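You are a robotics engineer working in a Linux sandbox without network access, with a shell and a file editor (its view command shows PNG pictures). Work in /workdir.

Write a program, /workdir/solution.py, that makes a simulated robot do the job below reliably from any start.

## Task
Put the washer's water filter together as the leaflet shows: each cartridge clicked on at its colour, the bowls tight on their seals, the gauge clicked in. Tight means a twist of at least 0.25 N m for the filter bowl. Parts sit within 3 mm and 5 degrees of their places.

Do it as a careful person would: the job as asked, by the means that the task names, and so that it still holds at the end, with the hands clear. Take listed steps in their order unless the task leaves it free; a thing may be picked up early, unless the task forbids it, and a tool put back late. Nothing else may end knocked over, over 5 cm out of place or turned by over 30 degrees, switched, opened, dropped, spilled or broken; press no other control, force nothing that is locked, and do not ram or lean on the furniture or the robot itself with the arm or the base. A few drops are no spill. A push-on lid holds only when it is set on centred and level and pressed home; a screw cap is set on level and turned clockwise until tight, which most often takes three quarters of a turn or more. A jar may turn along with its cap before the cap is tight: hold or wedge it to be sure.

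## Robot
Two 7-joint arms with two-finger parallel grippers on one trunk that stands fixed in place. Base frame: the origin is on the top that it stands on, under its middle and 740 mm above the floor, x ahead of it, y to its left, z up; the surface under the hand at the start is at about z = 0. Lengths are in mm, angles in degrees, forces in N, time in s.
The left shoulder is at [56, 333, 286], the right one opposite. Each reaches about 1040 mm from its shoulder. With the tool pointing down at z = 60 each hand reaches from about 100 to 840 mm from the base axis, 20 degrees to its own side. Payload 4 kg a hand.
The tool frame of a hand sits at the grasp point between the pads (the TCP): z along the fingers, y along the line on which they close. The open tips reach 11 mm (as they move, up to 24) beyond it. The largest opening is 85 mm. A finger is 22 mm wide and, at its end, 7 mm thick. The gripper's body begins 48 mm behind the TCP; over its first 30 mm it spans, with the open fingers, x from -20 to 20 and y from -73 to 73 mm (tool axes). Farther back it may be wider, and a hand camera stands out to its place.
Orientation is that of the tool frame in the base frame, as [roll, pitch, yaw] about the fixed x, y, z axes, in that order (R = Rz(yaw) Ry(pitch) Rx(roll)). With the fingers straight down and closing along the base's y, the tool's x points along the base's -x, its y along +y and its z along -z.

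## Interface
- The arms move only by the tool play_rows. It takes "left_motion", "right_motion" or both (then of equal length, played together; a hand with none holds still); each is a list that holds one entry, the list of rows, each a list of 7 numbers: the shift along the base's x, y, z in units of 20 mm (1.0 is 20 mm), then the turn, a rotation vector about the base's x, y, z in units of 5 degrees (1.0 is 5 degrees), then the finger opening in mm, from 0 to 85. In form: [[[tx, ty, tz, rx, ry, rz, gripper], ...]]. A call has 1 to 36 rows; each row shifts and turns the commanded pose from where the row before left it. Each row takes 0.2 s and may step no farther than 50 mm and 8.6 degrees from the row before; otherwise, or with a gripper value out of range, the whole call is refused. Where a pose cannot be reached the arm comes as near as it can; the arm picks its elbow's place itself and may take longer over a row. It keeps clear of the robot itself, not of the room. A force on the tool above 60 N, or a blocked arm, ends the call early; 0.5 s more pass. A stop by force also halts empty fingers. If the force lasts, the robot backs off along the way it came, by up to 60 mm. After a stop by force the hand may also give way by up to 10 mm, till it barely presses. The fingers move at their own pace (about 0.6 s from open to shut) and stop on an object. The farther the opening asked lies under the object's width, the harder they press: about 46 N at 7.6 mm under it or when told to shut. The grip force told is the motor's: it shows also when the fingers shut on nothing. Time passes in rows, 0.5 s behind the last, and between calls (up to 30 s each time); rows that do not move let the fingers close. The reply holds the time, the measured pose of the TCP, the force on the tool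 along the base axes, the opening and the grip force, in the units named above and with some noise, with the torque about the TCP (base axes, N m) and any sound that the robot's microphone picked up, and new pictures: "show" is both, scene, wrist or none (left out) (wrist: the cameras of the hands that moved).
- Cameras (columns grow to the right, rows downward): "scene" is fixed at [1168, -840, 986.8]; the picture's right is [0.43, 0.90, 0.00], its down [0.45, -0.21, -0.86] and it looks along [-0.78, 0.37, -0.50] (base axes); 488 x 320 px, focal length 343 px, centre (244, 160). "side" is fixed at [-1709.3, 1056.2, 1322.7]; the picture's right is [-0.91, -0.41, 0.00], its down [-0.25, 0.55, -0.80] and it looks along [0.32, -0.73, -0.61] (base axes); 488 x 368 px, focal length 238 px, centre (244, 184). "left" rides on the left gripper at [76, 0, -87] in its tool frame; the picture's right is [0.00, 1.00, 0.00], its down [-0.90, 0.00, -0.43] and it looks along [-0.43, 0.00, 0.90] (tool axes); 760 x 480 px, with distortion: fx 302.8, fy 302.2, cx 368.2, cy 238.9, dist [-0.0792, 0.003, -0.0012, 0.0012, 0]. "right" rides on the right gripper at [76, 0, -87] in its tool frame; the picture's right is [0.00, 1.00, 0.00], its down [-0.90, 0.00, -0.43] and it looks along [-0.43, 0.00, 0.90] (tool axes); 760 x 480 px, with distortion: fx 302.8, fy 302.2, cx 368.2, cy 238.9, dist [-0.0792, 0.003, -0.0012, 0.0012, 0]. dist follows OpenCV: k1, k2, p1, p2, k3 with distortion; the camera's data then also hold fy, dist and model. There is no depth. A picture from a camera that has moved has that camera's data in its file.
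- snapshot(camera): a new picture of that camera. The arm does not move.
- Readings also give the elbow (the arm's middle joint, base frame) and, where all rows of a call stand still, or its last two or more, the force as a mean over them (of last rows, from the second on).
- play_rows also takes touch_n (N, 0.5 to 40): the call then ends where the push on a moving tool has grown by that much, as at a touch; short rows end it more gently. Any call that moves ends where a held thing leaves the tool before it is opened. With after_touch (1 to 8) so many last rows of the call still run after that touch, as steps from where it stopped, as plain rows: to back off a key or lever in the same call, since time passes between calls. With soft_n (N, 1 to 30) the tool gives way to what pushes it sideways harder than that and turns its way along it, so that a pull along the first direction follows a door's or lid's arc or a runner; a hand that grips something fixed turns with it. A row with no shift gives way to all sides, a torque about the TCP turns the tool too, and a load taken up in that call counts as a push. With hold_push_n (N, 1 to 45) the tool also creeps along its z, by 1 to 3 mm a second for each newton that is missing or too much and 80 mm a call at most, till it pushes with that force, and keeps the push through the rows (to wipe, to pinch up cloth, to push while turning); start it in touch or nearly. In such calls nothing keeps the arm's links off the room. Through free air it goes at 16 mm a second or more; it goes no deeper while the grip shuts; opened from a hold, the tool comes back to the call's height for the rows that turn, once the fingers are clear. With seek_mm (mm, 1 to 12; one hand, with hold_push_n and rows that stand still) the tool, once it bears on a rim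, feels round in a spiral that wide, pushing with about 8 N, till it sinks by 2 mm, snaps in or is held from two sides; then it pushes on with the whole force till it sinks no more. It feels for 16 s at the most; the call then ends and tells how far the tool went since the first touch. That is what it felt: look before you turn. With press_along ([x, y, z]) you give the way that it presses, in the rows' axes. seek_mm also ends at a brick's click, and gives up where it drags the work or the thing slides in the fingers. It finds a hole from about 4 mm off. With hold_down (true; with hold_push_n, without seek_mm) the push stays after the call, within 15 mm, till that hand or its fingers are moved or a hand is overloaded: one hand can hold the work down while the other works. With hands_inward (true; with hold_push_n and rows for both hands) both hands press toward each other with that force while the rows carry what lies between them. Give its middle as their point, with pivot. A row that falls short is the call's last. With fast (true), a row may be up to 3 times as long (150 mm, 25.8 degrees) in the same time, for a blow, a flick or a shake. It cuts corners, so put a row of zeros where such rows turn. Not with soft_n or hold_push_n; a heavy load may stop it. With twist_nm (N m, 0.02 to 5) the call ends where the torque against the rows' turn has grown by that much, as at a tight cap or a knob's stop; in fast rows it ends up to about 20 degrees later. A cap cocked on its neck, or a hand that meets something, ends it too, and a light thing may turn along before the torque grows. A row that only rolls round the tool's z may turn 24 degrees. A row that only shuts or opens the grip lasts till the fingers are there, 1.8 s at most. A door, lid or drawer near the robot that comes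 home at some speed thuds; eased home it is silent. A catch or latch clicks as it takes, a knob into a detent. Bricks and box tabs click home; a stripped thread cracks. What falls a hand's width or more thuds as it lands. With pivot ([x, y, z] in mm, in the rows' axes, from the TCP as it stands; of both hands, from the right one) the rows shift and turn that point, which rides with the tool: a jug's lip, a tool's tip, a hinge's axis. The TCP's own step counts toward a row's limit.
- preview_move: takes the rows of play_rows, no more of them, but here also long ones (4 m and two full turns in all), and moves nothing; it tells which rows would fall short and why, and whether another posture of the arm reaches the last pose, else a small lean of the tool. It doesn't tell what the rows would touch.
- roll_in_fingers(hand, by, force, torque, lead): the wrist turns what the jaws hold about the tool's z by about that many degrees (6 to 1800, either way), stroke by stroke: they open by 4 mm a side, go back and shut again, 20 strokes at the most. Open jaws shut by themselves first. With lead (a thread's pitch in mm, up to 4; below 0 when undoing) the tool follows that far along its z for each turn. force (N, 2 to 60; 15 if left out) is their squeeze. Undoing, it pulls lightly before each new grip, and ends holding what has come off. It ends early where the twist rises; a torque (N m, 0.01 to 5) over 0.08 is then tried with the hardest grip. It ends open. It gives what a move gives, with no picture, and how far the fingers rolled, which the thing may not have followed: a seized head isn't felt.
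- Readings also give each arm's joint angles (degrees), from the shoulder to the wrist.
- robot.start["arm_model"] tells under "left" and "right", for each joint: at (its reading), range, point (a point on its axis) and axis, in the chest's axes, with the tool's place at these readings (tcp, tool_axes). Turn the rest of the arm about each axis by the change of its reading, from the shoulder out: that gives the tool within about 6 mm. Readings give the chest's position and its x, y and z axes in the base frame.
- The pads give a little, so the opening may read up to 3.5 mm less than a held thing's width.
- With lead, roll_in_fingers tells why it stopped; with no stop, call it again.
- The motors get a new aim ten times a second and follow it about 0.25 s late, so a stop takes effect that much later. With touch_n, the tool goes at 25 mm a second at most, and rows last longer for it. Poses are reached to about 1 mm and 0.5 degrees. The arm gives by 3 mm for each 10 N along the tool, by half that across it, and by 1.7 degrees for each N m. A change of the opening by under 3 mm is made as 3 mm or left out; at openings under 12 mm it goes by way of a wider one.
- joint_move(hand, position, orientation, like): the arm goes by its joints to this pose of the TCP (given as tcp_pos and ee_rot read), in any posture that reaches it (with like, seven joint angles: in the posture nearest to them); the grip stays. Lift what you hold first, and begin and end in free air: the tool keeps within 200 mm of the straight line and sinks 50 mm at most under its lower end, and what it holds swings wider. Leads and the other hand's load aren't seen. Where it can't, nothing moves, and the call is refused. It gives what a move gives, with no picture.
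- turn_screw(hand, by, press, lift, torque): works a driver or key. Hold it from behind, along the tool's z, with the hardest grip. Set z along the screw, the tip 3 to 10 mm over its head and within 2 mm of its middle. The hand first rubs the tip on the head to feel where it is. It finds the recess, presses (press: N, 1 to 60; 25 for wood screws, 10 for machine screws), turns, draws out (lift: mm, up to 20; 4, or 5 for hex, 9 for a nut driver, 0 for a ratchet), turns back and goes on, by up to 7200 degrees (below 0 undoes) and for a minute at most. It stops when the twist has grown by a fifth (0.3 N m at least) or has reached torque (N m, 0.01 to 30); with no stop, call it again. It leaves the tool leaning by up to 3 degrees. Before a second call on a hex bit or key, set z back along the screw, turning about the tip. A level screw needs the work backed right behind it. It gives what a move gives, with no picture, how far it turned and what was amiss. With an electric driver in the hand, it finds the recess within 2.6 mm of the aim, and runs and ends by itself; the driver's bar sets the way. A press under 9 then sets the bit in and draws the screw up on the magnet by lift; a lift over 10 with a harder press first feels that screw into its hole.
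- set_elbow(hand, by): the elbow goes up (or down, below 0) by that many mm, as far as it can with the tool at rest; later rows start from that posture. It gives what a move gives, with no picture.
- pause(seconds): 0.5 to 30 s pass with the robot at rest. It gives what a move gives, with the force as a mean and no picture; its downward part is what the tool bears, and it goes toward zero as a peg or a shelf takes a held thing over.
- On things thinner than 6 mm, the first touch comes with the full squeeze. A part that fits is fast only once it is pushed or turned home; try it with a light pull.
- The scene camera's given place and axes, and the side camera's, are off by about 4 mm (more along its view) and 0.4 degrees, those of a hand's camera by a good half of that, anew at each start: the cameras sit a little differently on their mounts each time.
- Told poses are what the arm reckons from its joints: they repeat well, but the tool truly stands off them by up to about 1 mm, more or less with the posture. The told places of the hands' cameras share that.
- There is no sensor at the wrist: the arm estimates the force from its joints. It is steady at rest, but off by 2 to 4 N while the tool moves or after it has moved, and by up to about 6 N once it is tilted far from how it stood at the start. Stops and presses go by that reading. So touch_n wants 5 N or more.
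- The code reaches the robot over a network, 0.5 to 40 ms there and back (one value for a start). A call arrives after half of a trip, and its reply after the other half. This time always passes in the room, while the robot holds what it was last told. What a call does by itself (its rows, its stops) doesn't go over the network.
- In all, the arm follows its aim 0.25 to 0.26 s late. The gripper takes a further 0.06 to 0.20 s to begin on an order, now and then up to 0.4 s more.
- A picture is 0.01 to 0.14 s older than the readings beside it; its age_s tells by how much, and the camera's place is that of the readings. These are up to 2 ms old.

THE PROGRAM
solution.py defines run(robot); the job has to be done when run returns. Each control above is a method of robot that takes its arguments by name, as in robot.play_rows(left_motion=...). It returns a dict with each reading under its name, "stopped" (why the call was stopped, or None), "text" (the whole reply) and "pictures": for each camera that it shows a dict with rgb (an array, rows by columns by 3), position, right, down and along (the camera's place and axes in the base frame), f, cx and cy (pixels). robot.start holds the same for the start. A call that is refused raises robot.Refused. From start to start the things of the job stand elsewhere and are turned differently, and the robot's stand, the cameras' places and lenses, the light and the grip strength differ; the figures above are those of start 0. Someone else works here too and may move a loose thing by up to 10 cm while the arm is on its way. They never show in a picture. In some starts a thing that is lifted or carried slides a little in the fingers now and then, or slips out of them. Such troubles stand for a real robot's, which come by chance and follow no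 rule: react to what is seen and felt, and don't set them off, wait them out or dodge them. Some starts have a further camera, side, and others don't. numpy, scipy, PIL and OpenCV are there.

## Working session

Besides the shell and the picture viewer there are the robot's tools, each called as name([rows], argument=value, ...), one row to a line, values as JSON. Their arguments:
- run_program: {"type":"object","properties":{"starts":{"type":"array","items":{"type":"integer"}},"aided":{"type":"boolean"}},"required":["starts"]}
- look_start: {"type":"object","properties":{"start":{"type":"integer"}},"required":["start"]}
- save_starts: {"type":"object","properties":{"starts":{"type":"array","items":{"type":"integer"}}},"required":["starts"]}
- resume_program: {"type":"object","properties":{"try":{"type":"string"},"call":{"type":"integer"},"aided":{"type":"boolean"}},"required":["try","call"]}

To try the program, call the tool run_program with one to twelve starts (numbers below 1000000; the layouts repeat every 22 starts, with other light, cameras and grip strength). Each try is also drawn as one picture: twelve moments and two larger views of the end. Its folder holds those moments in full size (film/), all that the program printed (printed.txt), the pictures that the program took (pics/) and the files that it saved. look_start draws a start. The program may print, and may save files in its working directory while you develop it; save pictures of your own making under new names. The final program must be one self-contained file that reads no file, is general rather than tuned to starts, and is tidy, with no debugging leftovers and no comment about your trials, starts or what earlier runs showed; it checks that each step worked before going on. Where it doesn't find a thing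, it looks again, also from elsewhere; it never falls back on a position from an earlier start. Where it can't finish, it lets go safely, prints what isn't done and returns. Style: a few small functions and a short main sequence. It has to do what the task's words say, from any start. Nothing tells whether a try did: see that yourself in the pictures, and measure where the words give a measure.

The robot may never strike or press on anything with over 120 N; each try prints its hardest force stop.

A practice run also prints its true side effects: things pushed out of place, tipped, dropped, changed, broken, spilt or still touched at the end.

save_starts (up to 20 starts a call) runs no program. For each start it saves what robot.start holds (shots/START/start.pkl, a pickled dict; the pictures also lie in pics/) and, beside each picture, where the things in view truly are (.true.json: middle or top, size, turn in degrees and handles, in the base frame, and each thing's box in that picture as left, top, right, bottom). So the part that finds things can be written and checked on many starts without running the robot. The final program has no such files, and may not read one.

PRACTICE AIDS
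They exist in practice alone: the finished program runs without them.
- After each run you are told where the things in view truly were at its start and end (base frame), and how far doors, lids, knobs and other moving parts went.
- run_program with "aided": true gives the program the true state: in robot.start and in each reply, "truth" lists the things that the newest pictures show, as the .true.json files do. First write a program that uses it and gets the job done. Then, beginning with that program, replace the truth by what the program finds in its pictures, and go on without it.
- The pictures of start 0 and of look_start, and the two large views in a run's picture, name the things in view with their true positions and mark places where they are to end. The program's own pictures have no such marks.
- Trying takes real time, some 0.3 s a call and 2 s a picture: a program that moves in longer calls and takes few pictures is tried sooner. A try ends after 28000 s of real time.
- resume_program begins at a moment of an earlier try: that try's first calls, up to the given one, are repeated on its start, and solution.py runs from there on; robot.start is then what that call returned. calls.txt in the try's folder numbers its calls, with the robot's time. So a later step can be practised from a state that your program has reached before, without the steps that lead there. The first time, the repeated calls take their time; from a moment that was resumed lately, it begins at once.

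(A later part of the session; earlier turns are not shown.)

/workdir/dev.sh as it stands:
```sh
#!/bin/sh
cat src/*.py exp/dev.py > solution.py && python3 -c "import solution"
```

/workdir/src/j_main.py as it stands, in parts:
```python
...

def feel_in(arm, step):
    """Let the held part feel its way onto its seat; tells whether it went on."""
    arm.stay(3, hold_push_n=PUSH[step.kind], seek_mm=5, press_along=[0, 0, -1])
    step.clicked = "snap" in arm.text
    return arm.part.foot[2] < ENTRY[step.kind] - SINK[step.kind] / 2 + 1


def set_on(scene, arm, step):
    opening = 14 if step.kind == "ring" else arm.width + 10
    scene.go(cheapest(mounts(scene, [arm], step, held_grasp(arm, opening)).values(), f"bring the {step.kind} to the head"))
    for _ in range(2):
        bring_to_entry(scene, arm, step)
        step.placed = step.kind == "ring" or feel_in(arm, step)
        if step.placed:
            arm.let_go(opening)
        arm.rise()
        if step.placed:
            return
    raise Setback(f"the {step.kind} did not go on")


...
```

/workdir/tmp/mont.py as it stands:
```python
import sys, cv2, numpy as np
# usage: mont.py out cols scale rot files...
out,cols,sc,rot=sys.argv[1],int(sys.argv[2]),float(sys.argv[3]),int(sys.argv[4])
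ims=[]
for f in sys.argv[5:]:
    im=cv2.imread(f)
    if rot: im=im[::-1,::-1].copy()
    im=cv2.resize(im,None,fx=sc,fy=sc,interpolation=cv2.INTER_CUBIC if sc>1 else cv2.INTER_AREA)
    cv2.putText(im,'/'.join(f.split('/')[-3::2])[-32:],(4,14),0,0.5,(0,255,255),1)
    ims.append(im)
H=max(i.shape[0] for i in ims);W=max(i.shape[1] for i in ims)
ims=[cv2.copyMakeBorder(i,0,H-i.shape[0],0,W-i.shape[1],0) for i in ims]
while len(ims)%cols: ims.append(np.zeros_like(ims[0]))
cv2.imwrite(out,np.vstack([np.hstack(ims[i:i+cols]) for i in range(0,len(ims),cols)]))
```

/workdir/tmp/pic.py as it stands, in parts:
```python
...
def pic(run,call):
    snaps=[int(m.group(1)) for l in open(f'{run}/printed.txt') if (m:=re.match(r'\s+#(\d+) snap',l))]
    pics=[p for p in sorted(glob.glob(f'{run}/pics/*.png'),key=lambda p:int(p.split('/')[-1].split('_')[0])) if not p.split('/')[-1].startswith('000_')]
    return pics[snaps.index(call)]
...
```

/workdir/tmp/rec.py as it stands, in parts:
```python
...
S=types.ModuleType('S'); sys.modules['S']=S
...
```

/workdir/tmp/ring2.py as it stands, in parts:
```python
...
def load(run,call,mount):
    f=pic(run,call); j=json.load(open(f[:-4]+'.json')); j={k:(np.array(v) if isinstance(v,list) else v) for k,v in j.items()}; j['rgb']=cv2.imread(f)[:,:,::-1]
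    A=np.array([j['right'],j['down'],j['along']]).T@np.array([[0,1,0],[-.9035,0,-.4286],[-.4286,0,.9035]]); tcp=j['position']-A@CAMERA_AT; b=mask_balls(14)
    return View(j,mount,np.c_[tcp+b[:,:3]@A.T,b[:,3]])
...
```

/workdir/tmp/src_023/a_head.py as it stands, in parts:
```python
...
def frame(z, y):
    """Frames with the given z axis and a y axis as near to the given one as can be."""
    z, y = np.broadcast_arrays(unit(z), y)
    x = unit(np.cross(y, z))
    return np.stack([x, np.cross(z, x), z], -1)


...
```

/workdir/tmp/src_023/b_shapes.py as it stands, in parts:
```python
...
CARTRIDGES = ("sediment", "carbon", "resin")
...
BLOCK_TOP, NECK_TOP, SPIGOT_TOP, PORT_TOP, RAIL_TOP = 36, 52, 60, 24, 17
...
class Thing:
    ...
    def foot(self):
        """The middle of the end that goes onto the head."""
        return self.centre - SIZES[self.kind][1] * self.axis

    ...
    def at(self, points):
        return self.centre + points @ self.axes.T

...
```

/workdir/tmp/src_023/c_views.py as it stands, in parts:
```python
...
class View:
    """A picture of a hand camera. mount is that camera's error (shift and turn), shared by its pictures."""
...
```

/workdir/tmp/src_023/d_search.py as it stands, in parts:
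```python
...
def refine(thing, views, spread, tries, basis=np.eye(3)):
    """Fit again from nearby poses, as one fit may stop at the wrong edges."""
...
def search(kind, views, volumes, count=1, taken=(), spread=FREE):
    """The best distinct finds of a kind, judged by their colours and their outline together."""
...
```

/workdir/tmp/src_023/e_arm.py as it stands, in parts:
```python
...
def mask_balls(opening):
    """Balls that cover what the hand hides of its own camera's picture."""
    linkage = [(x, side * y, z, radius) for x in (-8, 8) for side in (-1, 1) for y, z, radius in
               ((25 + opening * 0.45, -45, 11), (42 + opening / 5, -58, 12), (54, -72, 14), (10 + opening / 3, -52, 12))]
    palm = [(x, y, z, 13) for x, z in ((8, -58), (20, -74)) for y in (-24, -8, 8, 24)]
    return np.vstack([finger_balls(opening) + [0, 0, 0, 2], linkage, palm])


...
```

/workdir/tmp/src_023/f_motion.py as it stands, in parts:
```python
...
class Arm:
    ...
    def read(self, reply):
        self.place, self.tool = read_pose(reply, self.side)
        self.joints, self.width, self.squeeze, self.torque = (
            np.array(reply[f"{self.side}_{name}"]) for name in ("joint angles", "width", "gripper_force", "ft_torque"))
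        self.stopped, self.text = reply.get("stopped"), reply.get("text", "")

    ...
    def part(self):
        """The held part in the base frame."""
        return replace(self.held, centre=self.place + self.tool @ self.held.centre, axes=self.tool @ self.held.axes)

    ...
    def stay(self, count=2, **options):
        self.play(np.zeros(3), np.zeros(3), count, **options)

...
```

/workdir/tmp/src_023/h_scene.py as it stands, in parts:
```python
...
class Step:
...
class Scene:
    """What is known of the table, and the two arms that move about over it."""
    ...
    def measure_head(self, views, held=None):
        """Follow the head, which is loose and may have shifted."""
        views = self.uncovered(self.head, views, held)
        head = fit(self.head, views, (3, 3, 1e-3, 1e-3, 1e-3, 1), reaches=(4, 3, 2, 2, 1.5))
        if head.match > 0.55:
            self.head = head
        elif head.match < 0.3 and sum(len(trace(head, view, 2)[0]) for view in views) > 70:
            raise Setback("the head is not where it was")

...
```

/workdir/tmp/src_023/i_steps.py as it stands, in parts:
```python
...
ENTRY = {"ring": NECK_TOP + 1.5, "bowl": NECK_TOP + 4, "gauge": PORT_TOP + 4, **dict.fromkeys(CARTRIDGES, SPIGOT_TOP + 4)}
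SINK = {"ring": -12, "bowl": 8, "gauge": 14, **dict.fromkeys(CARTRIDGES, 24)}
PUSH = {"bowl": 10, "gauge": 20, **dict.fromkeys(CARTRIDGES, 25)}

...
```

```bash
cd /workdir && grep -n -A22 "== pick_up t1088" runs/023_start7/printed.txt | cut -c1-230; grep -n -A12 "== pick_up t918" runs/023_start2/printed.txt | cut -c1-230; grep -n -A8 "== survey" runs/023_start2/printed.txt | grep -E "survey|bowl" | cut -c1-200;  grep -n -A14 "== survey" runs/023_start7/printed.txt | grep -E "survey|gauge" | cut -c1-200
```

```text
662:== pick_up t1088 gauge left cost8 open52 tilt15 place[ 205.4 -342.1   50.1]
663-  #514 jm r t1091 p[440.4, -199.4, 252.3] F[-0.5, 0.8, 1.4] Tz0.3 w0.0/28.5 q[-29, 47, -91, 96, 47, 86, 84] dq0 
664-  #515 jm r t1093 p[422.5, -443.7, 240.7] F[1.1, 1.8, 1.1] Tz0.06 w0.0/28.2 q[-69, 46, -92, 102, 46, 83, 89] dq1 
665-  #516 jm r t1096 p[269.9, -617.3, 229.3] F[1.6, 1.7, 0.6] Tz0.09 w0.0/28.3 q[-107, 46, -95, 107, 47, 82, 92] dq0 
666-  #517 rows[0.0, 0.0, 0.0]r0o52 l t1097 p[467.4, 555.9, 229.8] F[-0.7, -0.7, 1.0] Tz0.09 w51.9/0.1  
667-  #518 jm l t1099 p[550.8, 338.6, 252.5] F[-0.2, 0.7, 1.7] Tz0.08 w51.9/0.0 q[-42, 47, -78, 83, 44, 81, -35] dq3 
668-  #519 jm l t1101 p[520.5, 98.8, 276.4] F[1.3, 0.3, 1.7] Tz0.03 w51.9/0.0 q[-16, 47, -80, 79, 44, 80, -60] dq3 
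669-  #520 jm l t1104 p[432.7, -153.8, 233.3] F[0.2, 0.8, 1.5] Tz0.14 w51.9/0.1 q[20, 55, -69, 63, 42, 78, -98] dq4 
670-  #521 jm l t1106 p[204.9, -342.1, 160.1] F[0.1, 0.5, 0.1] Tz0.04 w51.9/0.1 q[54, 65, -62, 48, 43, 76, -138] dq5 
671-  #522 snap left
672-   > pick_up gauge m0.83 at[ 200.7 -345.8   23.2] tilt0.0 err[-1.3 -0.8 -1.8] truetilt0 moved [-1.2 -0.3 -0. ]
673-  #523 rows[-0.7, -0.2, -50.0]r0o52 touc12 l t1109 p[204.6, -341.8, 109.6] F[-1.2, -0.8, 1.3] Tz0.03 w51.9/0.0  
674-  #524 snap left
675-   > pick_up gauge m0.93 at[ 200.9 -345.8   23.2] tilt0.0 err[-1.1 -0.8 -1.8] truetilt0 moved [ 0.2  0.  -0. ]
676-  #525 rows[-0.2, -0.5, -9.5]r0o52 touc12 l t1110 p[204.5, -342.7, 100.8] F[0.2, -0.2, 2.3] Tz0.11 w51.9/0.0  
677-  #526 rows[-0.1, 0.4, -50.7]r0o52 touc7 l t1113 p[204.2, -342.6, 49.4] F[2.1, -1.2, 2.1] Tz-0.04 w51.9/0.1  
678-  #527 rows[0.0, 0.0, 0.0]r0o0 l t1114 p[204.1, -342.5, 49.3] F[2.0, -1.3, 2.1] Tz-0.04 w0.0/31.5  
679-Setback: the fingers missed the gauge
680-== clear_hands t1114
681-  #528 rows[0.0, 0.0, 110.8]r0o0 l t1116 p[204.6, -342.5, 161.0] F[0.5, 0.7, 0.8] Tz-0.01 w0.0/31.9  
682-  #529 rows[0.0, 0.0, 0.0]r0o85 l t1117 p[204.3, -342.7, 161.4] F[0.5, 0.9, 0.9] Tz-0.04 w85.0/0.1  
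683-  #530 jm l t1120 p[361.9, -167.4, 207.2] F[0.0, 0.0, 1.3] Tz-0.05 w85.0/0.1 q[23, 56, -69, 68, 39, 76, -139] dq5 
684-  #531 jm l t1122 p[416.0, 43.9, 232.4] F[1.5, -1.5, 0.4] Tz0.04 w85.0/0.1 q[-9, 47, -79, 89, 38, 76, -140] dq4 
565:== pick_up t918 bowl right cost9 open68 tilt40 place[ 224.1 -389.9   46.1]
566-  #432 rows[0.0, 0.0, 0.0]r0o68 r t926 p[251.3, -21.0, 264.3] F[-2.4, -1.0, -0.7] Tz-0.13 w68.0/0.1  
567-  #433 jm r t928 p[312.7, -226.0, 186.6] F[-1.9, 0.9, 1.3] Tz-0.07 w68.0/0.1 q[-20, 43, -78, 110, 36, 84, 144] dq0 
568-  #434 jm r t930 p[223.3, -390.1, 156.1] F[-1.3, 0.0, 1.8] Tz-0.12 w68.0/0.1 q[-44, 44, -60, 119, 29, 84, 152] dq0 
569-  #435 snap right
570-   > pick_up bowl m0.32 at[ 202.1 -396.6   35.3] tilt90.0 err[  2.1 -10.6  -0.7] truetilt105 moved [-5.3 -3.4  0. ]
571-Setback: the bowl is not where it was
572-== clear_hands t930
573-  #436 jm r t932 p[384.3, -396.3, 229.0] F[-2.8, -1.1, -0.1] Tz-0.19 w68.0/0.0 q[-68, 46, -98, 111, 46, 81, 138] dq0 
574-  #437 rows[0.0, 0.0, 0.0]r0o85 l t933 p[467.8, 555.9, 229.3] F[3.8, 1.7, -1.1] Tz0.35 w84.8/0.2  
575-  #438 jm l t936 p[242.9, 515.9, 223.3] F[2.3, 2.5, -0.9] Tz0.33 w84.8/0.2 q[-79, 14, -43, 113, 10, 70, -127] dq3 
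576-  #439 jm l t938 p[199.0, 389.4, 201.4] F[1.8, 2.2, 0.2] Tz0.37 w84.8/0.0 q[-69, 10, -36, 127, -3, 69, -152] dq2 
577-  #440 jm l t940 p[259.1, 350.9, 250.4] F[1.6, 1.3, -0.4] Tz0.12 w84.8/0.0 q[-65, -16, -43, 126, -12, 66, -148] dq0 
37:== survey 84s [-632.  564.] [-0.  1.  0.] 
609:== survey 23s [-632.  564.] [-0.  1.  0.] 
612-   > bowl m0.89 at[ 198.9 -385.9   35.6] tilt104.1 err[-1.1  0.1 -0.4] truetilt105 
614-== pick_up t1043 bowl right cost17 open61 tilt51 place[ 188.7 -398.    42.6]
36:== survey 81s [-632.  564.] [-0. -1. -0.] 
48-   > gauge m0.84 at[ 201.9 -345.6   23.2] tilt0.0 err[-0.1 -0.6 -1.8] truetilt0
729:== survey 18s [-632.  564.] [-0. -1. -0.] 
732-   > gauge m0.87 at[ 268.8 -369.3   26.3] tilt90.0 err[ 0.8 -0.3 -0.7] truetilt90
733-== pick_up t1245 gauge right cost8 open52 tilt35 place[ 284.5 -374.4   37.7]
738-   > pick_up gauge m0.89 at[ 268.2 -368.9   26.3] tilt90.0 err[ 0.2  0.1 -0.7] truetilt90 moved [-0.6  0.4 -0. ]
741-   > pick_up gauge m0.84 at[ 269.4 -369.3   26.3] tilt90.0 err[ 1.4 -0.3 -0.7] truetilt90 moved [ 1.1 -0.4 -0. ]
```

```bash
cd /workdir && grep -n -A50 "== pick_up t506" runs/023_start30/printed.txt | cut -c1-250 | tail -42
```

```text
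355-  #260 rows[0.7, 0.1, -50.1]r0o68 touc12 l t534 p[241.0, -315.2, 135.7] F[0.8, -0.3, -0.8] Tz-0.06 w68.2/0.0  
356-  #261 snap left
357-   > pick_up bowl m0.88 at[ 240.7 -315.7   53.8] tilt0.0 err[ 0.7 -0.7  0.8] truetilt0 moved [-0. -0. -0.]
358-  #262 rows[-0.3, -0.5, -9.9]r0o68 touc12 l t535 p[240.4, -315.0, 125.2] F[-1.5, -0.8, 0.8] Tz-0.02 w68.2/0.1  
359-  #263 rows[0.3, -0.7, -49.4]r0o68 touc7 l t538 p[240.1, -316.1, 76.3] F[-0.5, -0.4, 0.2] Tz0.06 w68.2/0.0  
360-  #264 rows[0.0, 0.0, 0.0]r0o0 l t539 p[240.4, -316.5, 77.3] F[-0.1, 0.7, -1.0] Tz0.08 w53.5/42.3  
361-  #265 rows[0.0, 0.0, 108.6]r0o0 l t541 p[240.4, -316.5, 185.2] F[-0.6, -0.2, 0.0] Tz-0.03 w53.5/41.8  
362-  #266 snap left
363-   > held bowl m0.88 at[ 240.8 -315.9  161.7] tilt0.4 err[-0.2  0.1  0.7] truetilt1 in tool [ 6.8 -0.  22.5] [-0.26, -0.0, -0.97]
364-== set_on t541 bowl
365-  #267 jm l t543 p[191.0, -109.6, 211.6] F[-1.2, 0.3, -0.9] Tz-0.08 w53.5/41.8 q[27, 58, -81, 81, 37, 85, -104] dq4 
366-  #268 jm l t545 p[187.7, 114.6, 226.8] F[-0.7, -1.6, -0.9] Tz-0.13 w53.5/42.1 q[3, 56, -105, 113, 39, 93, -75] dq4 
367-  #269 snap left
368-   > held bowl m0.88 at[188.3 114.1 203.3] tilt0.1 err[0.3 0.1 0.3] truetilt0 in tool [ 6.8 -0.  22.5] [-0.26, -0.0, -0.97]
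369-   > measure_head head m0.97 at[272.6  84.1  30. ] tilt0.0 err[-0.4  0.1 -0. ] truetilt0 moved [-0.2  0.1  0. ]
370-  #270 rows[-0.4, 0.1, 0.0]r0o0 l t546 p[187.7, 114.8, 226.6] F[-1.4, -1.4, -0.8] Tz-0.13 w53.5/41.7  
371-  #271 rows[-0.4, -0.1, -87.1]r0o0 touc7 l t550 p[187.2, 114.6, 140.0] F[-0.9, 0.3, 0.4] Tz0.03 w53.5/41.3  
372-  #272 snap left
373-   > held bowl m0.88 at[187.7 114.1 116.5] tilt0.1 err[-0.3  0.1  0.5] truetilt0 in tool [ 6.8 -0.  22.5] [-0.26, -0.0, -0.97]
374-   > measure_head head m1.00 at[272.3  83.9  30. ] tilt0.0 err[-0.7 -0.1 -0. ] truetilt0 moved [-0.3 -0.2  0. ]
375-  #273 rows[-0.2, -0.1, 0.0]r0o0 l t551 p[187.6, 114.6, 140.0] F[-1.0, 0.5, 1.0] Tz-0.01 w53.5/41.6  
376-  #274 rows[-0.6, -0.1, -15.5]r0o0 touc7 l t552 p[186.1, 114.4, 123.9] F[-0.4, -0.3, -1.4] Tz-0.05 w53.5/41.1  
377-  #275 rows[0.0, 0.0, 0.0]r0o0 hold10 seek5 l t569 p[175.5, 116.8, 117.7] F[-3.9, -3.1, 7.4] Tz0.01 w53.5/41.6   the left tool went since the first touch: [-9.5, 3.4, -0.2]
378-  #276 rows[0.0, 0.0, 0.0]r0o64 l t571 p[175.5, 116.7, 117.7] F[0.7, 0.7, -0.2] Tz0.0 w64.0/0.0  
379-  #277 rows[-0.0, -0.0, 109.1]r0o64 l t572 p[176.4, 118.1, 224.9] F[-0.1, -1.5, -1.0] Tz-0.17 w64.0/0.0  
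380-== screw_tight t572 bowl
381-  #278 jm l t576 p[369.0, 252.2, 223.8] F[-0.8, 0.1, -0.8] Tz0.01 w64.0/0.0 q[-41, 48, -95, 108, 41, 84, -87] dq2 
382-  #279 jm l t578 p[387.1, 553.2, 229.5] F[-1.3, 1.1, 0.3] Tz0.0 w64.0/0.1 q[-83, 44, -86, 100, 45, 79, -101] dq4 
383-  #280 rows[0.0, 0.0, 0.0]r0o66 r t580 p[133.5, -631.8, 385.0] F[0.5, 0.5, -0.6] Tz-0.01 w65.5/0.2  
384-  #281 jm r t583 p[427.1, -299.0, 400.7] F[0.3, 0.1, -0.6] Tz-0.03 w65.5/0.1 q[48, 0, 34, 91, 11, 81, 91] dq1 
385-  #282 jm r t586 p[187.2, 114.6, 244.6] F[0.3, 0.1, 0.6] Tz0.03 w65.5/0.0 q[76, 24, 3, 88, -1, 68, 47] dq2 
386-  #283 snap right
387-   > measure_head head m0.50 at[271.7  86.2  30. ] tilt0.0 err[10.7  1.2 -0. ] truetilt0 moved [-0.8  2.3  0. ]
388-  #284 rows[0.3, -0.6, -69.6]r0o66 touc12 r t589 p[187.7, 113.4, 175.5] F[-0.7, 0.4, 1.4] Tz0.17 w65.5/0.1  
389-  #285 rows[-0.2, 0.6, -40.5]r0o66 touc7 r t591 p[185.8, 113.8, 150.4] F[-3.4, 0.6, 0.4] Tz0.1 w66.1/0.8   the force on the tool changed by as much as was asked; the 
390-  #286 rows[1.7, 0.2, -15.4]r0o66 touc7 r t592 p[186.1, 113.5, 150.1] F[-4.1, -0.1, 1.3] Tz0.04 w66.1/1.5   the force on the tool changed by as much as was asked; the 
391-Setback: something is in the way to the bowl
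392-== clear_hands t592
393-  #287 rows[0.0, 0.0, 94.5]r0o66 r t594 p[188.0, 113.7, 245.1] F[-0.2, 0.9, -1.0] Tz-0.08 w65.5/0.0  
394-  #288 jm r t596 p[411.0, -120.3, 258.3] F[-1.3, 2.1, -0.8] Tz-0.05 w65.5/0.1 q[57, 19, 32, 95, -6, 71, 37] dq3 
395-  #289 jm r t599 p[414.5, -396.8, 286.4] F[-0.3, 1.7, -0.8] Tz0.02 w65.5/0.1 q[45, 16, 72, 102, -16, 74, 31] dq0 
396-  #290 rows[0.0, 0.0, 0.0]r0o85 l t600 p[387.4, 552.7, 229.5] F[-1.1, 1.2, 0.4] Tz0.01 w85.0/0.0  
```

```bash
cd /workdir && cat tmp/pic.py; python3 tmp/pic.py 023_start7 522 524; ls runs/023_start7 runs/023_start7/film | head -40; sed -n 525,532p runs/023_start7/calls.txt | cut -c1-300; grep -n -B1 -A8 "== pick_up.*gauge" runs/02[13]*/printed.txt | grep "== pick_up" | cut -c1-160
```

```text
import sys,glob,re
def pic(run,call):
    snaps=[int(m.group(1)) for l in open(f'{run}/printed.txt') if (m:=re.match(r'\s+#(\d+) snap',l))]
    pics=[p for p in sorted(glob.glob(f'{run}/pics/*.png'),key=lambda p:int(p.split('/')[-1].split('_')[0])) if not p.split('/')[-1].startswith('000_')]
    return pics[snaps.index(call)]
if __name__=='__main__':
    run=glob.glob(f'runs/{sys.argv[1]}*')[0]
    print(*[pic(run,int(c)) for c in sys.argv[2:]])
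runs/023_start7/pics/572_left.png runs/023_start7/pics/574_left.png
runs/023_start7:
calls.txt
film
film.png
pics
printed.txt
rec_0052_held.pkl
rec_0054_held.pkl
rec_0057_held.pkl
rec_0084_held.pkl
rec_0086_held.pkl
rec_0090_held.pkl
rec_0109_held.pkl
rec_0112_held.pkl
rec_0116_held.pkl
rec_0139_held.pkl
rec_0142_held.pkl
rec_0145_held.pkl
rec_0171_held.pkl
rec_0175_held.pkl
rec_0178_held.pkl
rec_0206_held.pkl
rec_0226_held.pkl
rec_0230_held.pkl
rec_0234_held.pkl
rec_0262_held.pkl
rec_0265_held.pkl
rec_0268_held.pkl
rec_0344_held.pkl
rec_0349_held.pkl
rec_0354_held.pkl
rec_0431_held.pkl
rec_0436_held.pkl
rec_0439_held.pkl
rec_0575_survey.pkl
rec_0586_held.pkl
rec_0588_held.pkl
rec_0591_held.pkl
solution.py

525 1110.0 s play_rows
526 1112.7 s play_rows
527 1114.2 s play_rows
528 1115.7 s play_rows
529 1117.3 s play_rows
530 1119.6 s joint_move
531 1121.8 s joint_move
532 1124.0 s joint_move
runs/021_start26/printed.txt:856:== pick_up t1522 gauge left cost6 open52 tilt15 place[ 238.3 -224.3   50.6]
runs/023_start2/printed.txt:706:== pick_up t1232 gauge left cost4 open52 tilt15 place[ 225.3 -283.1   50.9]
runs/023_start30/printed.txt:751:== pick_up t1238 gauge left cost35 open52 tilt25 place[ 154.1 -216.4   30.7]
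runs/023_start5/printed.txt:603:== pick_up t986 gauge left cost4 open52 tilt15 place[ 256.  -254.4   50.4]
runs/023_start7/printed.txt:662:== pick_up t1088 gauge left cost8 open52 tilt15 place[ 205.4 -342.1   50.1]
runs/023_start7/printed.txt:733:== pick_up t1245 gauge right cost8 open52 tilt35 place[ 284.5 -374.4   37.7]
```

```bash
cd /workdir && python3 tmp/mont.py tmp/m.png 2 1 1 runs/023_start7/pics/572_left.png runs/023_start7/pics/574_left.png; ls runs/023_start7/film; for r in 021_start26 023_start2 023_start5; do grep -A18 "== pick_up.*gauge" runs/$r/printed.txt | grep -E "pick_up|touc7|r0o0 |held" | cut -c1-170; done
```

```text
00_0s.png
01_54s.png
02_99s.png
03_166s.png
04_232s.png
05_329s.png
06_458s.png
07_631s.png
08_881s.png
09_1030s.png
10_1208s.png
11_1351s.png
== pick_up t1522 gauge left cost6 open52 tilt15 place[ 238.3 -224.3   50.6]
   > pick_up gauge m0.75 at[ 236.6 -228.    23.7] tilt0.0 err[ 0.6  0.  -1.3] truetilt0 moved [ 0.8  0.6 -0. ]
   > pick_up gauge m0.73 at[ 236.2 -227.5   23.7] tilt0.0 err[ 0.2  0.5 -1.3] truetilt0 moved [-0.4  0.5 -0. ]
  #681 rows[-0.4, -0.0, -50.6]r0o52 touc7 l t1549 p[238.8, -223.6, 50.4] F[0.2, 0.3, 1.4] Tz0.19 w52.4/0.3   head pan, tilt: [-14.4, 58.8]
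  #682 rows[0.0, 0.0, 0.0]r0o0 l t1550 p[238.8, -223.5, 50.4] F[0.0, 0.2, 2.5] Tz0.14 w37.2/37.3   head pan, tilt: [-14.4, 58.8]
  #683 rows[0.0, 0.0, 110.4]r0o0 l t1552 p[238.5, -223.1, 161.0] F[-1.1, -0.1, -0.1] Tz-0.14 w37.2/37.0   head pan, tilt: [-14.4, 58.8]
   > held gauge m0.73 at[ 236.1 -227.3  134.3] tilt0.2 err[ 1.1  0.7 -0.7] truetilt0 in tool [-2.1  0.  27. ] [0.25, 0.0, -0.97]
== pick_up t1232 gauge left cost4 open52 tilt15 place[ 225.3 -283.1   50.9]
   > pick_up gauge m0.79 at[ 222.6 -286.7   24.1] tilt0.0 err[-0.4  0.3 -0.9] truetilt0 moved [ 0.7 -0.2 -0. ]
   > pick_up gauge m0.87 at[ 222.3 -286.8   24.1] tilt0.0 err[-0.7  0.2 -0.9] truetilt0 moved [-0.3 -0.1 -0. ]
  #554 rows[0.4, 0.6, -50.5]r0o52 touc7 l t1252 p[225.4, -283.2, 50.3] F[1.9, 2.2, 1.4] Tz0.19 w52.4/0.1  
  #555 rows[0.0, 0.0, 0.0]r0o0 l t1253 p[225.2, -282.8, 50.2] F[0.4, -0.5, 1.3] Tz0.24 w38.0/40.8  
  #556 rows[0.0, 0.0, 110.7]r0o0 l t1254 p[225.4, -282.9, 161.4] F[0.8, 2.7, 1.6] Tz0.2 w38.0/40.9  
   > held gauge m0.87 at[ 221.9 -286.3  135.3] tilt0.1 err[-0.1 -0.3 -0.7] truetilt1 in tool [ 2.1  0.  26.5] [-0.26, -0.0, -0.97]
== pick_up t986 gauge left cost4 open52 tilt15 place[ 256.  -254.4   50.4]
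   > pick_up gauge m0.77 at[ 261.3 -256.7   23.6] tilt0.0 err[ 0.3  0.3 -1.4] truetilt0 moved [1.1 0.1 0. ]
   > pick_up gauge m0.92 at[ 261.5 -257.    23.6] tilt0.0 err[ 0.5 -0.  -1.4] truetilt0 moved [ 0.2 -0.3  0. ]
  #470 rows[-0.3, 0.0, -50.8]r0o52 touc7 l t999 p[257.3, -254.3, 50.3] F[0.4, -0.6, -0.6] Tz-0.03 w52.4/0.1  
  #471 rows[0.0, 0.0, 0.0]r0o0 l t1001 p[257.3, -254.4, 50.7] F[0.5, -0.3, -0.1] Tz-0.03 w37.2/44.0  
  #472 rows[0.0, 0.0, 109.6]r0o0 l t1002 p[257.5, -254.5, 160.2] F[0.0, -1.2, -1.7] Tz0.03 w37.2/43.8  
   > held gauge m0.92 at[ 261.8 -256.9  133.1] tilt0.1 err[ 0.8  0.1 -0.9] truetilt1 in tool [ 2.2 -0.  27.5] [-0.26, 0.0, -0.97]
```

View /workdir/tmp/m.png

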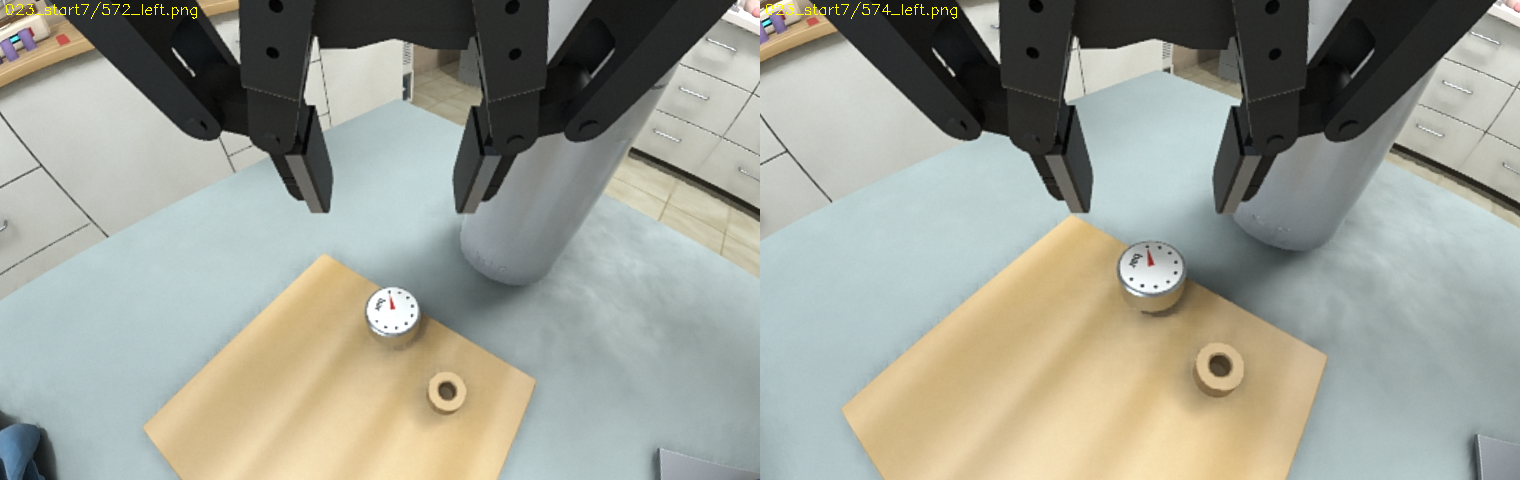

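```bash
cd /workdir && cat > tmp/seekz.py <<'E'
import re,glob,sys,numpy as np
num=r'-?\d+\.?\d*'
for pat in sys.argv[1:]:
  for run in sorted(glob.glob(f'runs/{pat}*')):
    z=None
    for l in open(run+'/printed.txt'):
        if m:=re.search(r'> held (\w+) m(\S+) at\[(.*?)\] tilt(\S+)(?: err\[(.*?)\])?',l):
            kind=m[1]; off=float(m[3].split()[2])-z; err=m[5]; mm=m[2]
        if m:=re.search(r' p\[(.*?)\] F\[(.*?)\]',l):
            z=float(m[1].split(',')[2])
            if 'seek' in l and kind in('bowl','gauge'):
                t=re.search(r'touch: (\[.*?\])',l)
                print(run[5:],kind,'foot %.1f'%(z+off-{'bowl':45,'gauge':16.5}[kind]),'F',m[2],'m',mm,'err',err,t and t[1],'sank' in l,'snap' in l)
E
python3 tmp/seekz.py 018 021 023 | sort -k2,2 -s | cut -c1-170
```

```text
018_start25 bowl foot 47.6 F -2.2, 0.3, 9.3 m 0.81 err -1.3 -0.1 -1.3 [-1.5, -3.0, 0.0] False False
018_start25 bowl foot 47.7 F 1.7, -2.9, -0.8 m 0.72 err  0.1  1.  -1.2 [0.1, 0.3, 0.1] True False
018_start25 bowl foot 50.9 F -3.1, -1.1, 0.9 m 0.82 err -0.7  2.9  2.2 [3.8, -2.6, -4.5] True False
018_start3 bowl foot 44.0 F -1.8, -0.8, -0.2 m 0.78 err 4.  1.3 1.5 [-5.5, 1.0, -9.0] True False
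018_start3 bowl foot 49.7 F 3.9, -11.7, 7.4 m 0.90 err  0.9 -1.2 -0.3 [0.8, 2.7, 0.0] False False
018_start3 bowl foot 50.5 F -0.8, -1.4, 1.8 m 0.90 err -1.  -1.3  1.3 [0.1, 3.7, -3.6] True False
018_start9 bowl foot 44.1 F 4.4, -5.7, -0.6 m 0.85 err  0.6 -2.5 -0.9 [-1.2, -2.4, -8.0] True False
018_start9 bowl foot 48.8 F 0.1, -1.4, 0.2 m 0.74 err  0.7  0.7 -0.3 [0.0, 0.1, 0.0] True False
018_start9 bowl foot 49.8 F 0.8, -6.4, 1.1 m 0.68 err -0.5  2.3  0.7 [-0.4, 1.7, -3.5] True False
021_start26 bowl foot 50.5 F -0.6, -3.3, -0.4 m 0.76 err -1.  -0.2  1.9 [0.2, 0.5, 0.1] True False
021_start26 bowl foot 49.9 F 0.0, -3.4, -1.5 m 0.57 err -0.8  0.4  1.4 [0.1, 0.2, 0.0] True False
021_start26 bowl foot 51.2 F 4.8, -3.8, 5.9 m 0.75 err -0.5  1.7  2.6 [3.0, 0.1, -0.1] False False
021_start5 bowl foot 49.7 F 2.3, -3.1, -3.6 m 0.88 err  0.3 -0.5  0.8 [-0.1, 0.4, 0.0] True False
021_start5 bowl foot 50.1 F -2.3, -7.9, 5.9 m 0.75 err -0.3 -0.2  1.4 [0.6, 0.9, 0.2] False False
023_start2 bowl foot 51.1 F -2.4, 1.2, 0.4 m 0.90 err -1.3  0.6  1.4 [-0.3, 1.1, 0.0] True False
023_start2 bowl foot 49.9 F 13.8, -7.0, 9.9 m 0.72 err 0.7 0.3 0.9 [-1.3, -0.3, -0.1] False False
023_start2 bowl foot 49.9 F -3.6, -1.0, -0.8 m 0.87 err -0.  -1.2  2.8 [3.5, -4.6, -3.3] True False
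023_start30 bowl foot 49.2 F -3.9, -3.1, 7.4 m 0.88 err -0.3  0.1  0.5 [-9.5, 3.4, -0.2] False False
023_start30 bowl foot 49.0 F -0.2, 0.6, 8.0 m 0.95 err -0.2  0.4  0.5 [-1.6, -0.5, 0.0] False False
023_start30 bowl foot 50.1 F 3.7, -3.6, 7.7 m 0.86 err -0.6  0.4  0.8 [0.0, -4.2, -0.1] False False
023_start5 bowl foot 49.8 F 0.7, 0.0, 4.8 m 0.88 err 0.4 0.1 1.4 [-3.2, 3.9, 0.0] False False
023_start5 bowl foot 49.8 F 0.3, -4.1, 4.0 m 0.74 err  0.3 -0.1  0.9 [-0.3, 0.9, -0.1] False False
023_start5 bowl foot 49.8 F 2.2, -2.4, -3.2 m 0.78 err  0.3 -0.3  0.5 [0.3, -0.1, -0.1] True False
023_start7 bowl foot 50.0 F -4.3, -2.0, 2.8 m 0.67 err  0.5 -0.6  0.5 [-1.9, 0.5, 0.0] False False
023_start7 bowl foot 51.5 F -0.8, -1.2, 2.4 m 0.58 err -0.8 -0.   2.1 [-1.5, -0.2, -2.5] True False
023_start7 bowl foot 51.2 F -1.3, -2.7, 8.4 m 0.78 err -0.7 -0.   1.8 [3.8, -3.9, -0.1] False False
018_start25 gauge foot 20.0 F -0.5, 0.8, 0.2 m 0.89 err -2.2 -5.4  4.5 [-1.6, -7.0, -10.0] True False
018_start3 gauge foot 17.6 F 0.0, -0.8, 0.4 m 0.92 err -2.  -4.6  3.8 [-1.0, -5.5, -9.8] True False
018_start9 gauge foot 18.7 F -2.2, 0.2, 1.6 m 0.87 err -1.  -5.2  4.3 [-0.8, -5.9, -10.1] True False
021_start26 gauge foot 13.2 F 9.4, -4.1, 5.6 m 0.73 err  0.1 -0.6 -0.7 [-0.9, 1.0, 0.0] False False
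023_start2 gauge foot 14.2 F -0.8, -10.2, 5.1 m 0.87 err  0.5  0.2 -0.  [-1.5, 2.1, 0.1] False False
023_start30 gauge foot 12.3 F -2.2, 2.1, 1.3 m 1.00 err -0.6  1.1 -0.4 [0.5, 0.2, -1.5] True True
023_start5 gauge foot 12.8 F -1.8, -2.6, 5.2 m 0.92 err  0.6  0.7 -1.8 [-0.2, 5.9, -0.1] False False
023_start7 gauge foot 15.4 F 2.8, -6.5, 8.7 m 0.97 err  1.8 -2.3  1.2 [1.1, -1.4, -1.2] False False
```

```bash
cd /workdir && sed -i "s/kind in('bowl','gauge')/kind!='ring'/; s/{'bowl':45,'gauge':16.5}\[kind\]/{'bowl':45,'gauge':16.5}.get(kind,39)/" tmp/seekz.py && python3 tmp/seekz.py 021 023 | grep -vE "bowl|gauge" | cut -c1-170
```

```text
021_start26 resin foot 37.2 F -1.8, -0.9, 0.0 m 1.00 err  1.3 -0.4  1.2 [-0.3, 1.1, -14.7] True True
021_start26 carbon foot 36.9 F -0.9, -0.6, 1.2 m 1.00 err  1.3 -0.   0.2 [-0.9, 0.5, -15.1] True True
021_start26 sediment foot 43.0 F -0.1, 1.7, -0.8 m 0.96 err  0.  -0.5 -0.6 [0.3, -1.2, -8.7] True False
021_start5 sediment foot 37.1 F -0.4, 0.8, 1.2 m 0.97 err -1.   0.3  0.3 [-0.1, 0.6, -14.0] True True
021_start5 carbon foot 36.8 F 2.3, 0.2, -3.1 m 0.99 err -0.2  0.4  0.3 [2.6, 0.4, -14.8] True True
021_start5 resin foot 43.6 F -3.4, -0.4, 6.7 m 1.00 err  0.  -0.1  0.3 [3.4, 0.7, -8.5] False False
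023_start2 resin foot 42.6 F -1.5, 0.0, 2.0 m 1.00 err -0.6  0.1  1.  [2.5, -1.7, -9.6] True False
023_start2 carbon foot 41.9 F 3.3, -0.1, 3.2 m 1.00 err -1.3 -1.5 -0.9 [0.9, 1.6, -9.1] True False
023_start2 sediment foot 41.2 F 3.7, 0.4, 3.8 m 0.92 err  0.3 -0.4 -1.1 [1.5, 1.6, -9.1] True False
023_start30 sediment foot 35.6 F -0.1, 1.4, 0.2 m 1.00 err -0.1 -0.3 -0.3 [0.2, -0.2, -14.5] True True
023_start30 resin foot 42.1 F 0.4, 0.7, 1.2 m 1.00 err -0.1 -0.1 -0.1 [0.5, -1.4, -9.1] True False
023_start30 carbon foot 40.9 F -1.0, 2.3, 0.6 m 1.00 err  1.1 -1.5 -0.3 [0.7, -3.1, -10.4] True False
023_start5 sediment foot 36.7 F 0.3, 0.1, 1.8 m 0.95 err -0.7  0.3  0.3 [-0.2, 0.3, -14.1] True True
023_start5 resin foot 41.9 F 0.4, -1.0, 2.0 m 1.00 err -0.   0.3 -0.4 [-0.9, 1.8, -8.5] True False
023_start5 carbon foot 36.9 F 1.1, 0.0, -1.6 m 1.00 err  0.3 -0.4  0.2 [2.4, 0.2, -14.9] True True
023_start7 sediment foot 42.1 F -0.4, -0.3, 4.0 m 1.00 err  0.6  0.4 -0.5 [2.0, 0.5, -9.0] True False
023_start7 resin foot 36.2 F 0.4, -2.7, 3.4 m 0.98 err -0.2 -0.5  0.4 [0.6, 0.0, -15.3] True True
023_start7 carbon foot 44.8 F 0.7, 1.1, 1.7 m 0.84 err 0.1 0.7 2.  [0.3, 1.0, -15.4] True False
```

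```bash
cd /workdir && python3 - <<'E'
import re
p='src/j_main.py'; s=open(p).read()
old=s[s.index('def feel_in(arm, step):'):s.index('def set_on(')]
new='''def feel_in(arm, step):
    """Press the held part onto its seat, feeling for that where the part bears on a rim; tells whether it went on."""
    for pressing in ({"hold_push_n": 8}, {"hold_push_n": PUSH[step.kind], "seek_mm": 5}):
        arm.stay(3, press_along=[0, 0, -1], **pressing)
        step.clicked = "snap" in arm.text
        if arm.part.foot[2] < WELL_ON[step.kind]:
            return True
    return arm.part.foot[2] < ENTRY[step.kind] - SINK[step.kind] / 2 + 1


'''
open(p,'w').write(s.replace(old,new))
p='src/i_steps.py'; s=open(p).read()
s=s.replace('''PUSH = {''','''WELL_ON = {"bowl": NECK_TOP - 1.5, "gauge": PORT_TOP - 5, **dict.fromkeys(CARTRIDGES, SPIGOT_TOP - 15)}
PUSH = {''')
open(p,'w').write(s)
p='src/h_scene.py'; s=open(p).read()
s=s.replace('''        if head.match > 0.55:
            self.head = head
''','''        if head.match < 0.7:
            shifted = refine(head, views, np.array((10, 10, 1e-3, 1e-3, 1e-3, 3)), 12)
            head = shifted if shifted.match > max(head.match + 0.2, 0.75) else head
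        if head.match > 0.55:
            self.head = head
''')
open(p,'w').write(s)
E
cat tmp/rec.py | head -50; ls runs/023_start30 | head -40; cat $(python3 tmp/pic.py 023_start30 283 | sed s/png/json/) | head -c 900
```

```text
import sys,glob,pickle,numpy as np,cv2
sys.path.insert(0,'/workdir')
import types
S=types.ModuleType('S'); sys.modules['S']=S
exec(compile(''.join(open(f).read() for f in sorted(glob.glob('/workdir/src/*.py'))),'S','exec'),S.__dict__)
np.set_printoptions(precision=1,suppress=True,linewidth=200)
def view(p,mount=None):
    lens=dict(p['lens'],rgb=cv2.imdecode(p['png'],1))
    v=S.View(lens,p['mount'] if mount is None else mount,[]); v.clear=np.float32(cv2.imdecode(p['clear'],0)); return v
def held(pattern):
    for f in sorted(glob.glob(f'/workdir/runs/{pattern}/rec_*_held.pkl')+glob.glob(f'/workdir/runs/{pattern}/*/rec_*_held.pkl')):
        r=pickle.load(open(f,'rb')); r['file']=f; r['held']=S.Thing(**r['held'])
        h=r['held']; r['part']=S.replace(h,centre=r['place']+r['tool']@h.centre,axes=r['tool']@h.axes); yield r
def overlay(v,things,sc=3,pad=25,colours=((0,255,0),(255,0,255),(255,255,0))):
    px=[v.project(t.at(S.outline(t.kind,(v.eye-t.centre)@t.axes)[:,:3])) for t in things]
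    lo=np.maximum(np.int32(px[0].min(0))-pad,0); hi=np.int32(px[0].max(0))+pad
    im=cv2.resize(np.ascontiguousarray(v.lens['rgb'][lo[1]:hi[1],lo[0]:hi[0]]),None,fx=sc,fy=sc,interpolation=cv2.INTER_CUBIC)
    for p,c in zip(px,colours):
        for q in p: cv2.circle(im,tuple(np.int32((q-lo+0.5)*sc).tolist()),1,c,-1)
    return im[::-1,::-1,::-1]
def sheet(ims,out='/workdir/tmp/o.png',W=1600):
    h=max(i.shape[0] for i in ims); w=max(i.shape[1] for i in ims); cols=max(1,W//w)
    ims=[cv2.copyMakeBorder(np.ascontiguousarray(i),0,h-i.shape[0],0,w-i.shape[1],0) for i in ims]
    while len(ims)%cols and len(ims)>cols: ims.append(np.zeros_like(ims[0]))
    cv2.imwrite(out,np.vstack([np.hstack(ims[i:i+cols]) for i in range(0,len(ims),cols)]))
def priors(pattern='018*'):
    """records with the pose from the pick, centred between the pads"""
    out=[]; last=None
    for r in held(pattern):
        key=(r['file'].split('/')[3],r['held'].kind)
        if last is None or key!=last[0] or r['n']-last[1]>16: base=r['held']
        last=key,r['n']
        h=base
        if h.kind!='ring':
            h=S.replace(h,centre=h.centre*[1,0,1],axes=S.frame(h.axis*[1,0,1],S.Y))
        r['prior']=S.replace(h,centre=r['place']+r['tool']@h.centre,axes=r['tool']@h.axes); r['v']=view(r['view'])
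        ts=[t for t in r['truth'] if h.kind in t['name']]
        t=min(ts,key=lambda t:S.norm(r['prior'].centre-t['centre'])); r['true']=np.array(t['centre']); r['ttilt']=t['tilt']
        out.append(r)
    return out
calls.txt
film
film.png
pics
printed.txt
rec_0053_held.pkl
rec_0055_held.pkl
rec_0060_held.pkl
rec_0078_held.pkl
rec_0080_held.pkl
rec_0085_held.pkl
rec_0105_held.pkl
rec_0108_held.pkl
rec_0113_held.pkl
rec_0140_held.pkl
rec_0143_held.pkl
rec_0148_held.pkl
rec_0175_held.pkl
rec_0180_held.pkl
rec_0183_held.pkl
rec_0210_held.pkl
rec_0228_held.pkl
rec_0233_held.pkl
rec_0237_held.pkl
rec_0266_held.pkl
rec_0269_held.pkl
rec_0272_held.pkl
rec_0324_survey.pkl
rec_0415_held.pkl
rec_0419_held.pkl
rec_0422_held.pkl
rec_0514_held.pkl
rec_0519_held.pkl
rec_0523_held.pkl
rec_0607_held.pkl
rec_0611_held.pkl
rec_0614_held.pkl
solution.py
{"position": [149.2, 180.4, 331.3], "right": [0.8652, 0.5013, 0.0003], "down": [0.4522, -0.7806, 0.4316], "along": [0.2166, -0.3733, -0.9021], "f": 302.8, "cx": 368.2, "cy": 238.9, "fy": 302.2, "dist": [-0.0792, 0.003, -0.0012, 0.0012, 0], "model": "radial", "age_s": 0.024}
```

```bash
cd /workdir && cat > tmp/w1.py <<'E'
from rec import *
import json,time
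from pic import pic
r=pickle.load(open('/workdir/runs/023_start30/rec_0324_survey.pkl','rb'))
mounts={}
for v in r['views']: mounts[v['side']]=v['mount']
f=pic('/workdir/runs/023_start30',283); lens=json.load(open(f.replace('png','json'))); lens['position']=np.array(lens['position']); lens['rgb']=cv2.imread(f)[...,::-1]
tool=S.frame(np.array([0,0,-1.]),np.array(lens['right'])); place=np.array([187.2,114.6,244.6]); b=S.mask_balls(65.5)
v=S.View(lens,list(mounts.values())[1],np.c_[place+b[:,:3]@tool.T,b[:,3]])
sc=S.Scene.__new__(S.Scene); sc.phases=[[S.Step(**s) for s in p] for p in r['phases']]; sc.head=S.Thing(**r['head'])
print(sc.head.at(np.array([0,-29.5,30])),[ (t['centre'],t['yaw']) for t in r['truth'] if 'head' in t['name']])
t=time.time(); sc.measure_head([v]); print(sc.head.at(np.array([0,-29.5,30])),sc.head.match,time.time()-t)
E
cd tmp && timeout 200 python3 w1.py
```

```text
[272.3  83.9  30. ] [([261.0, 85.0, 30.0], 0.0)]
[260.8  86.5  30. ] 0.9071445400752719 0.18569469451904297
```

```bash
cd /workdir && ./dev.sh
```

```text
(no output)
```

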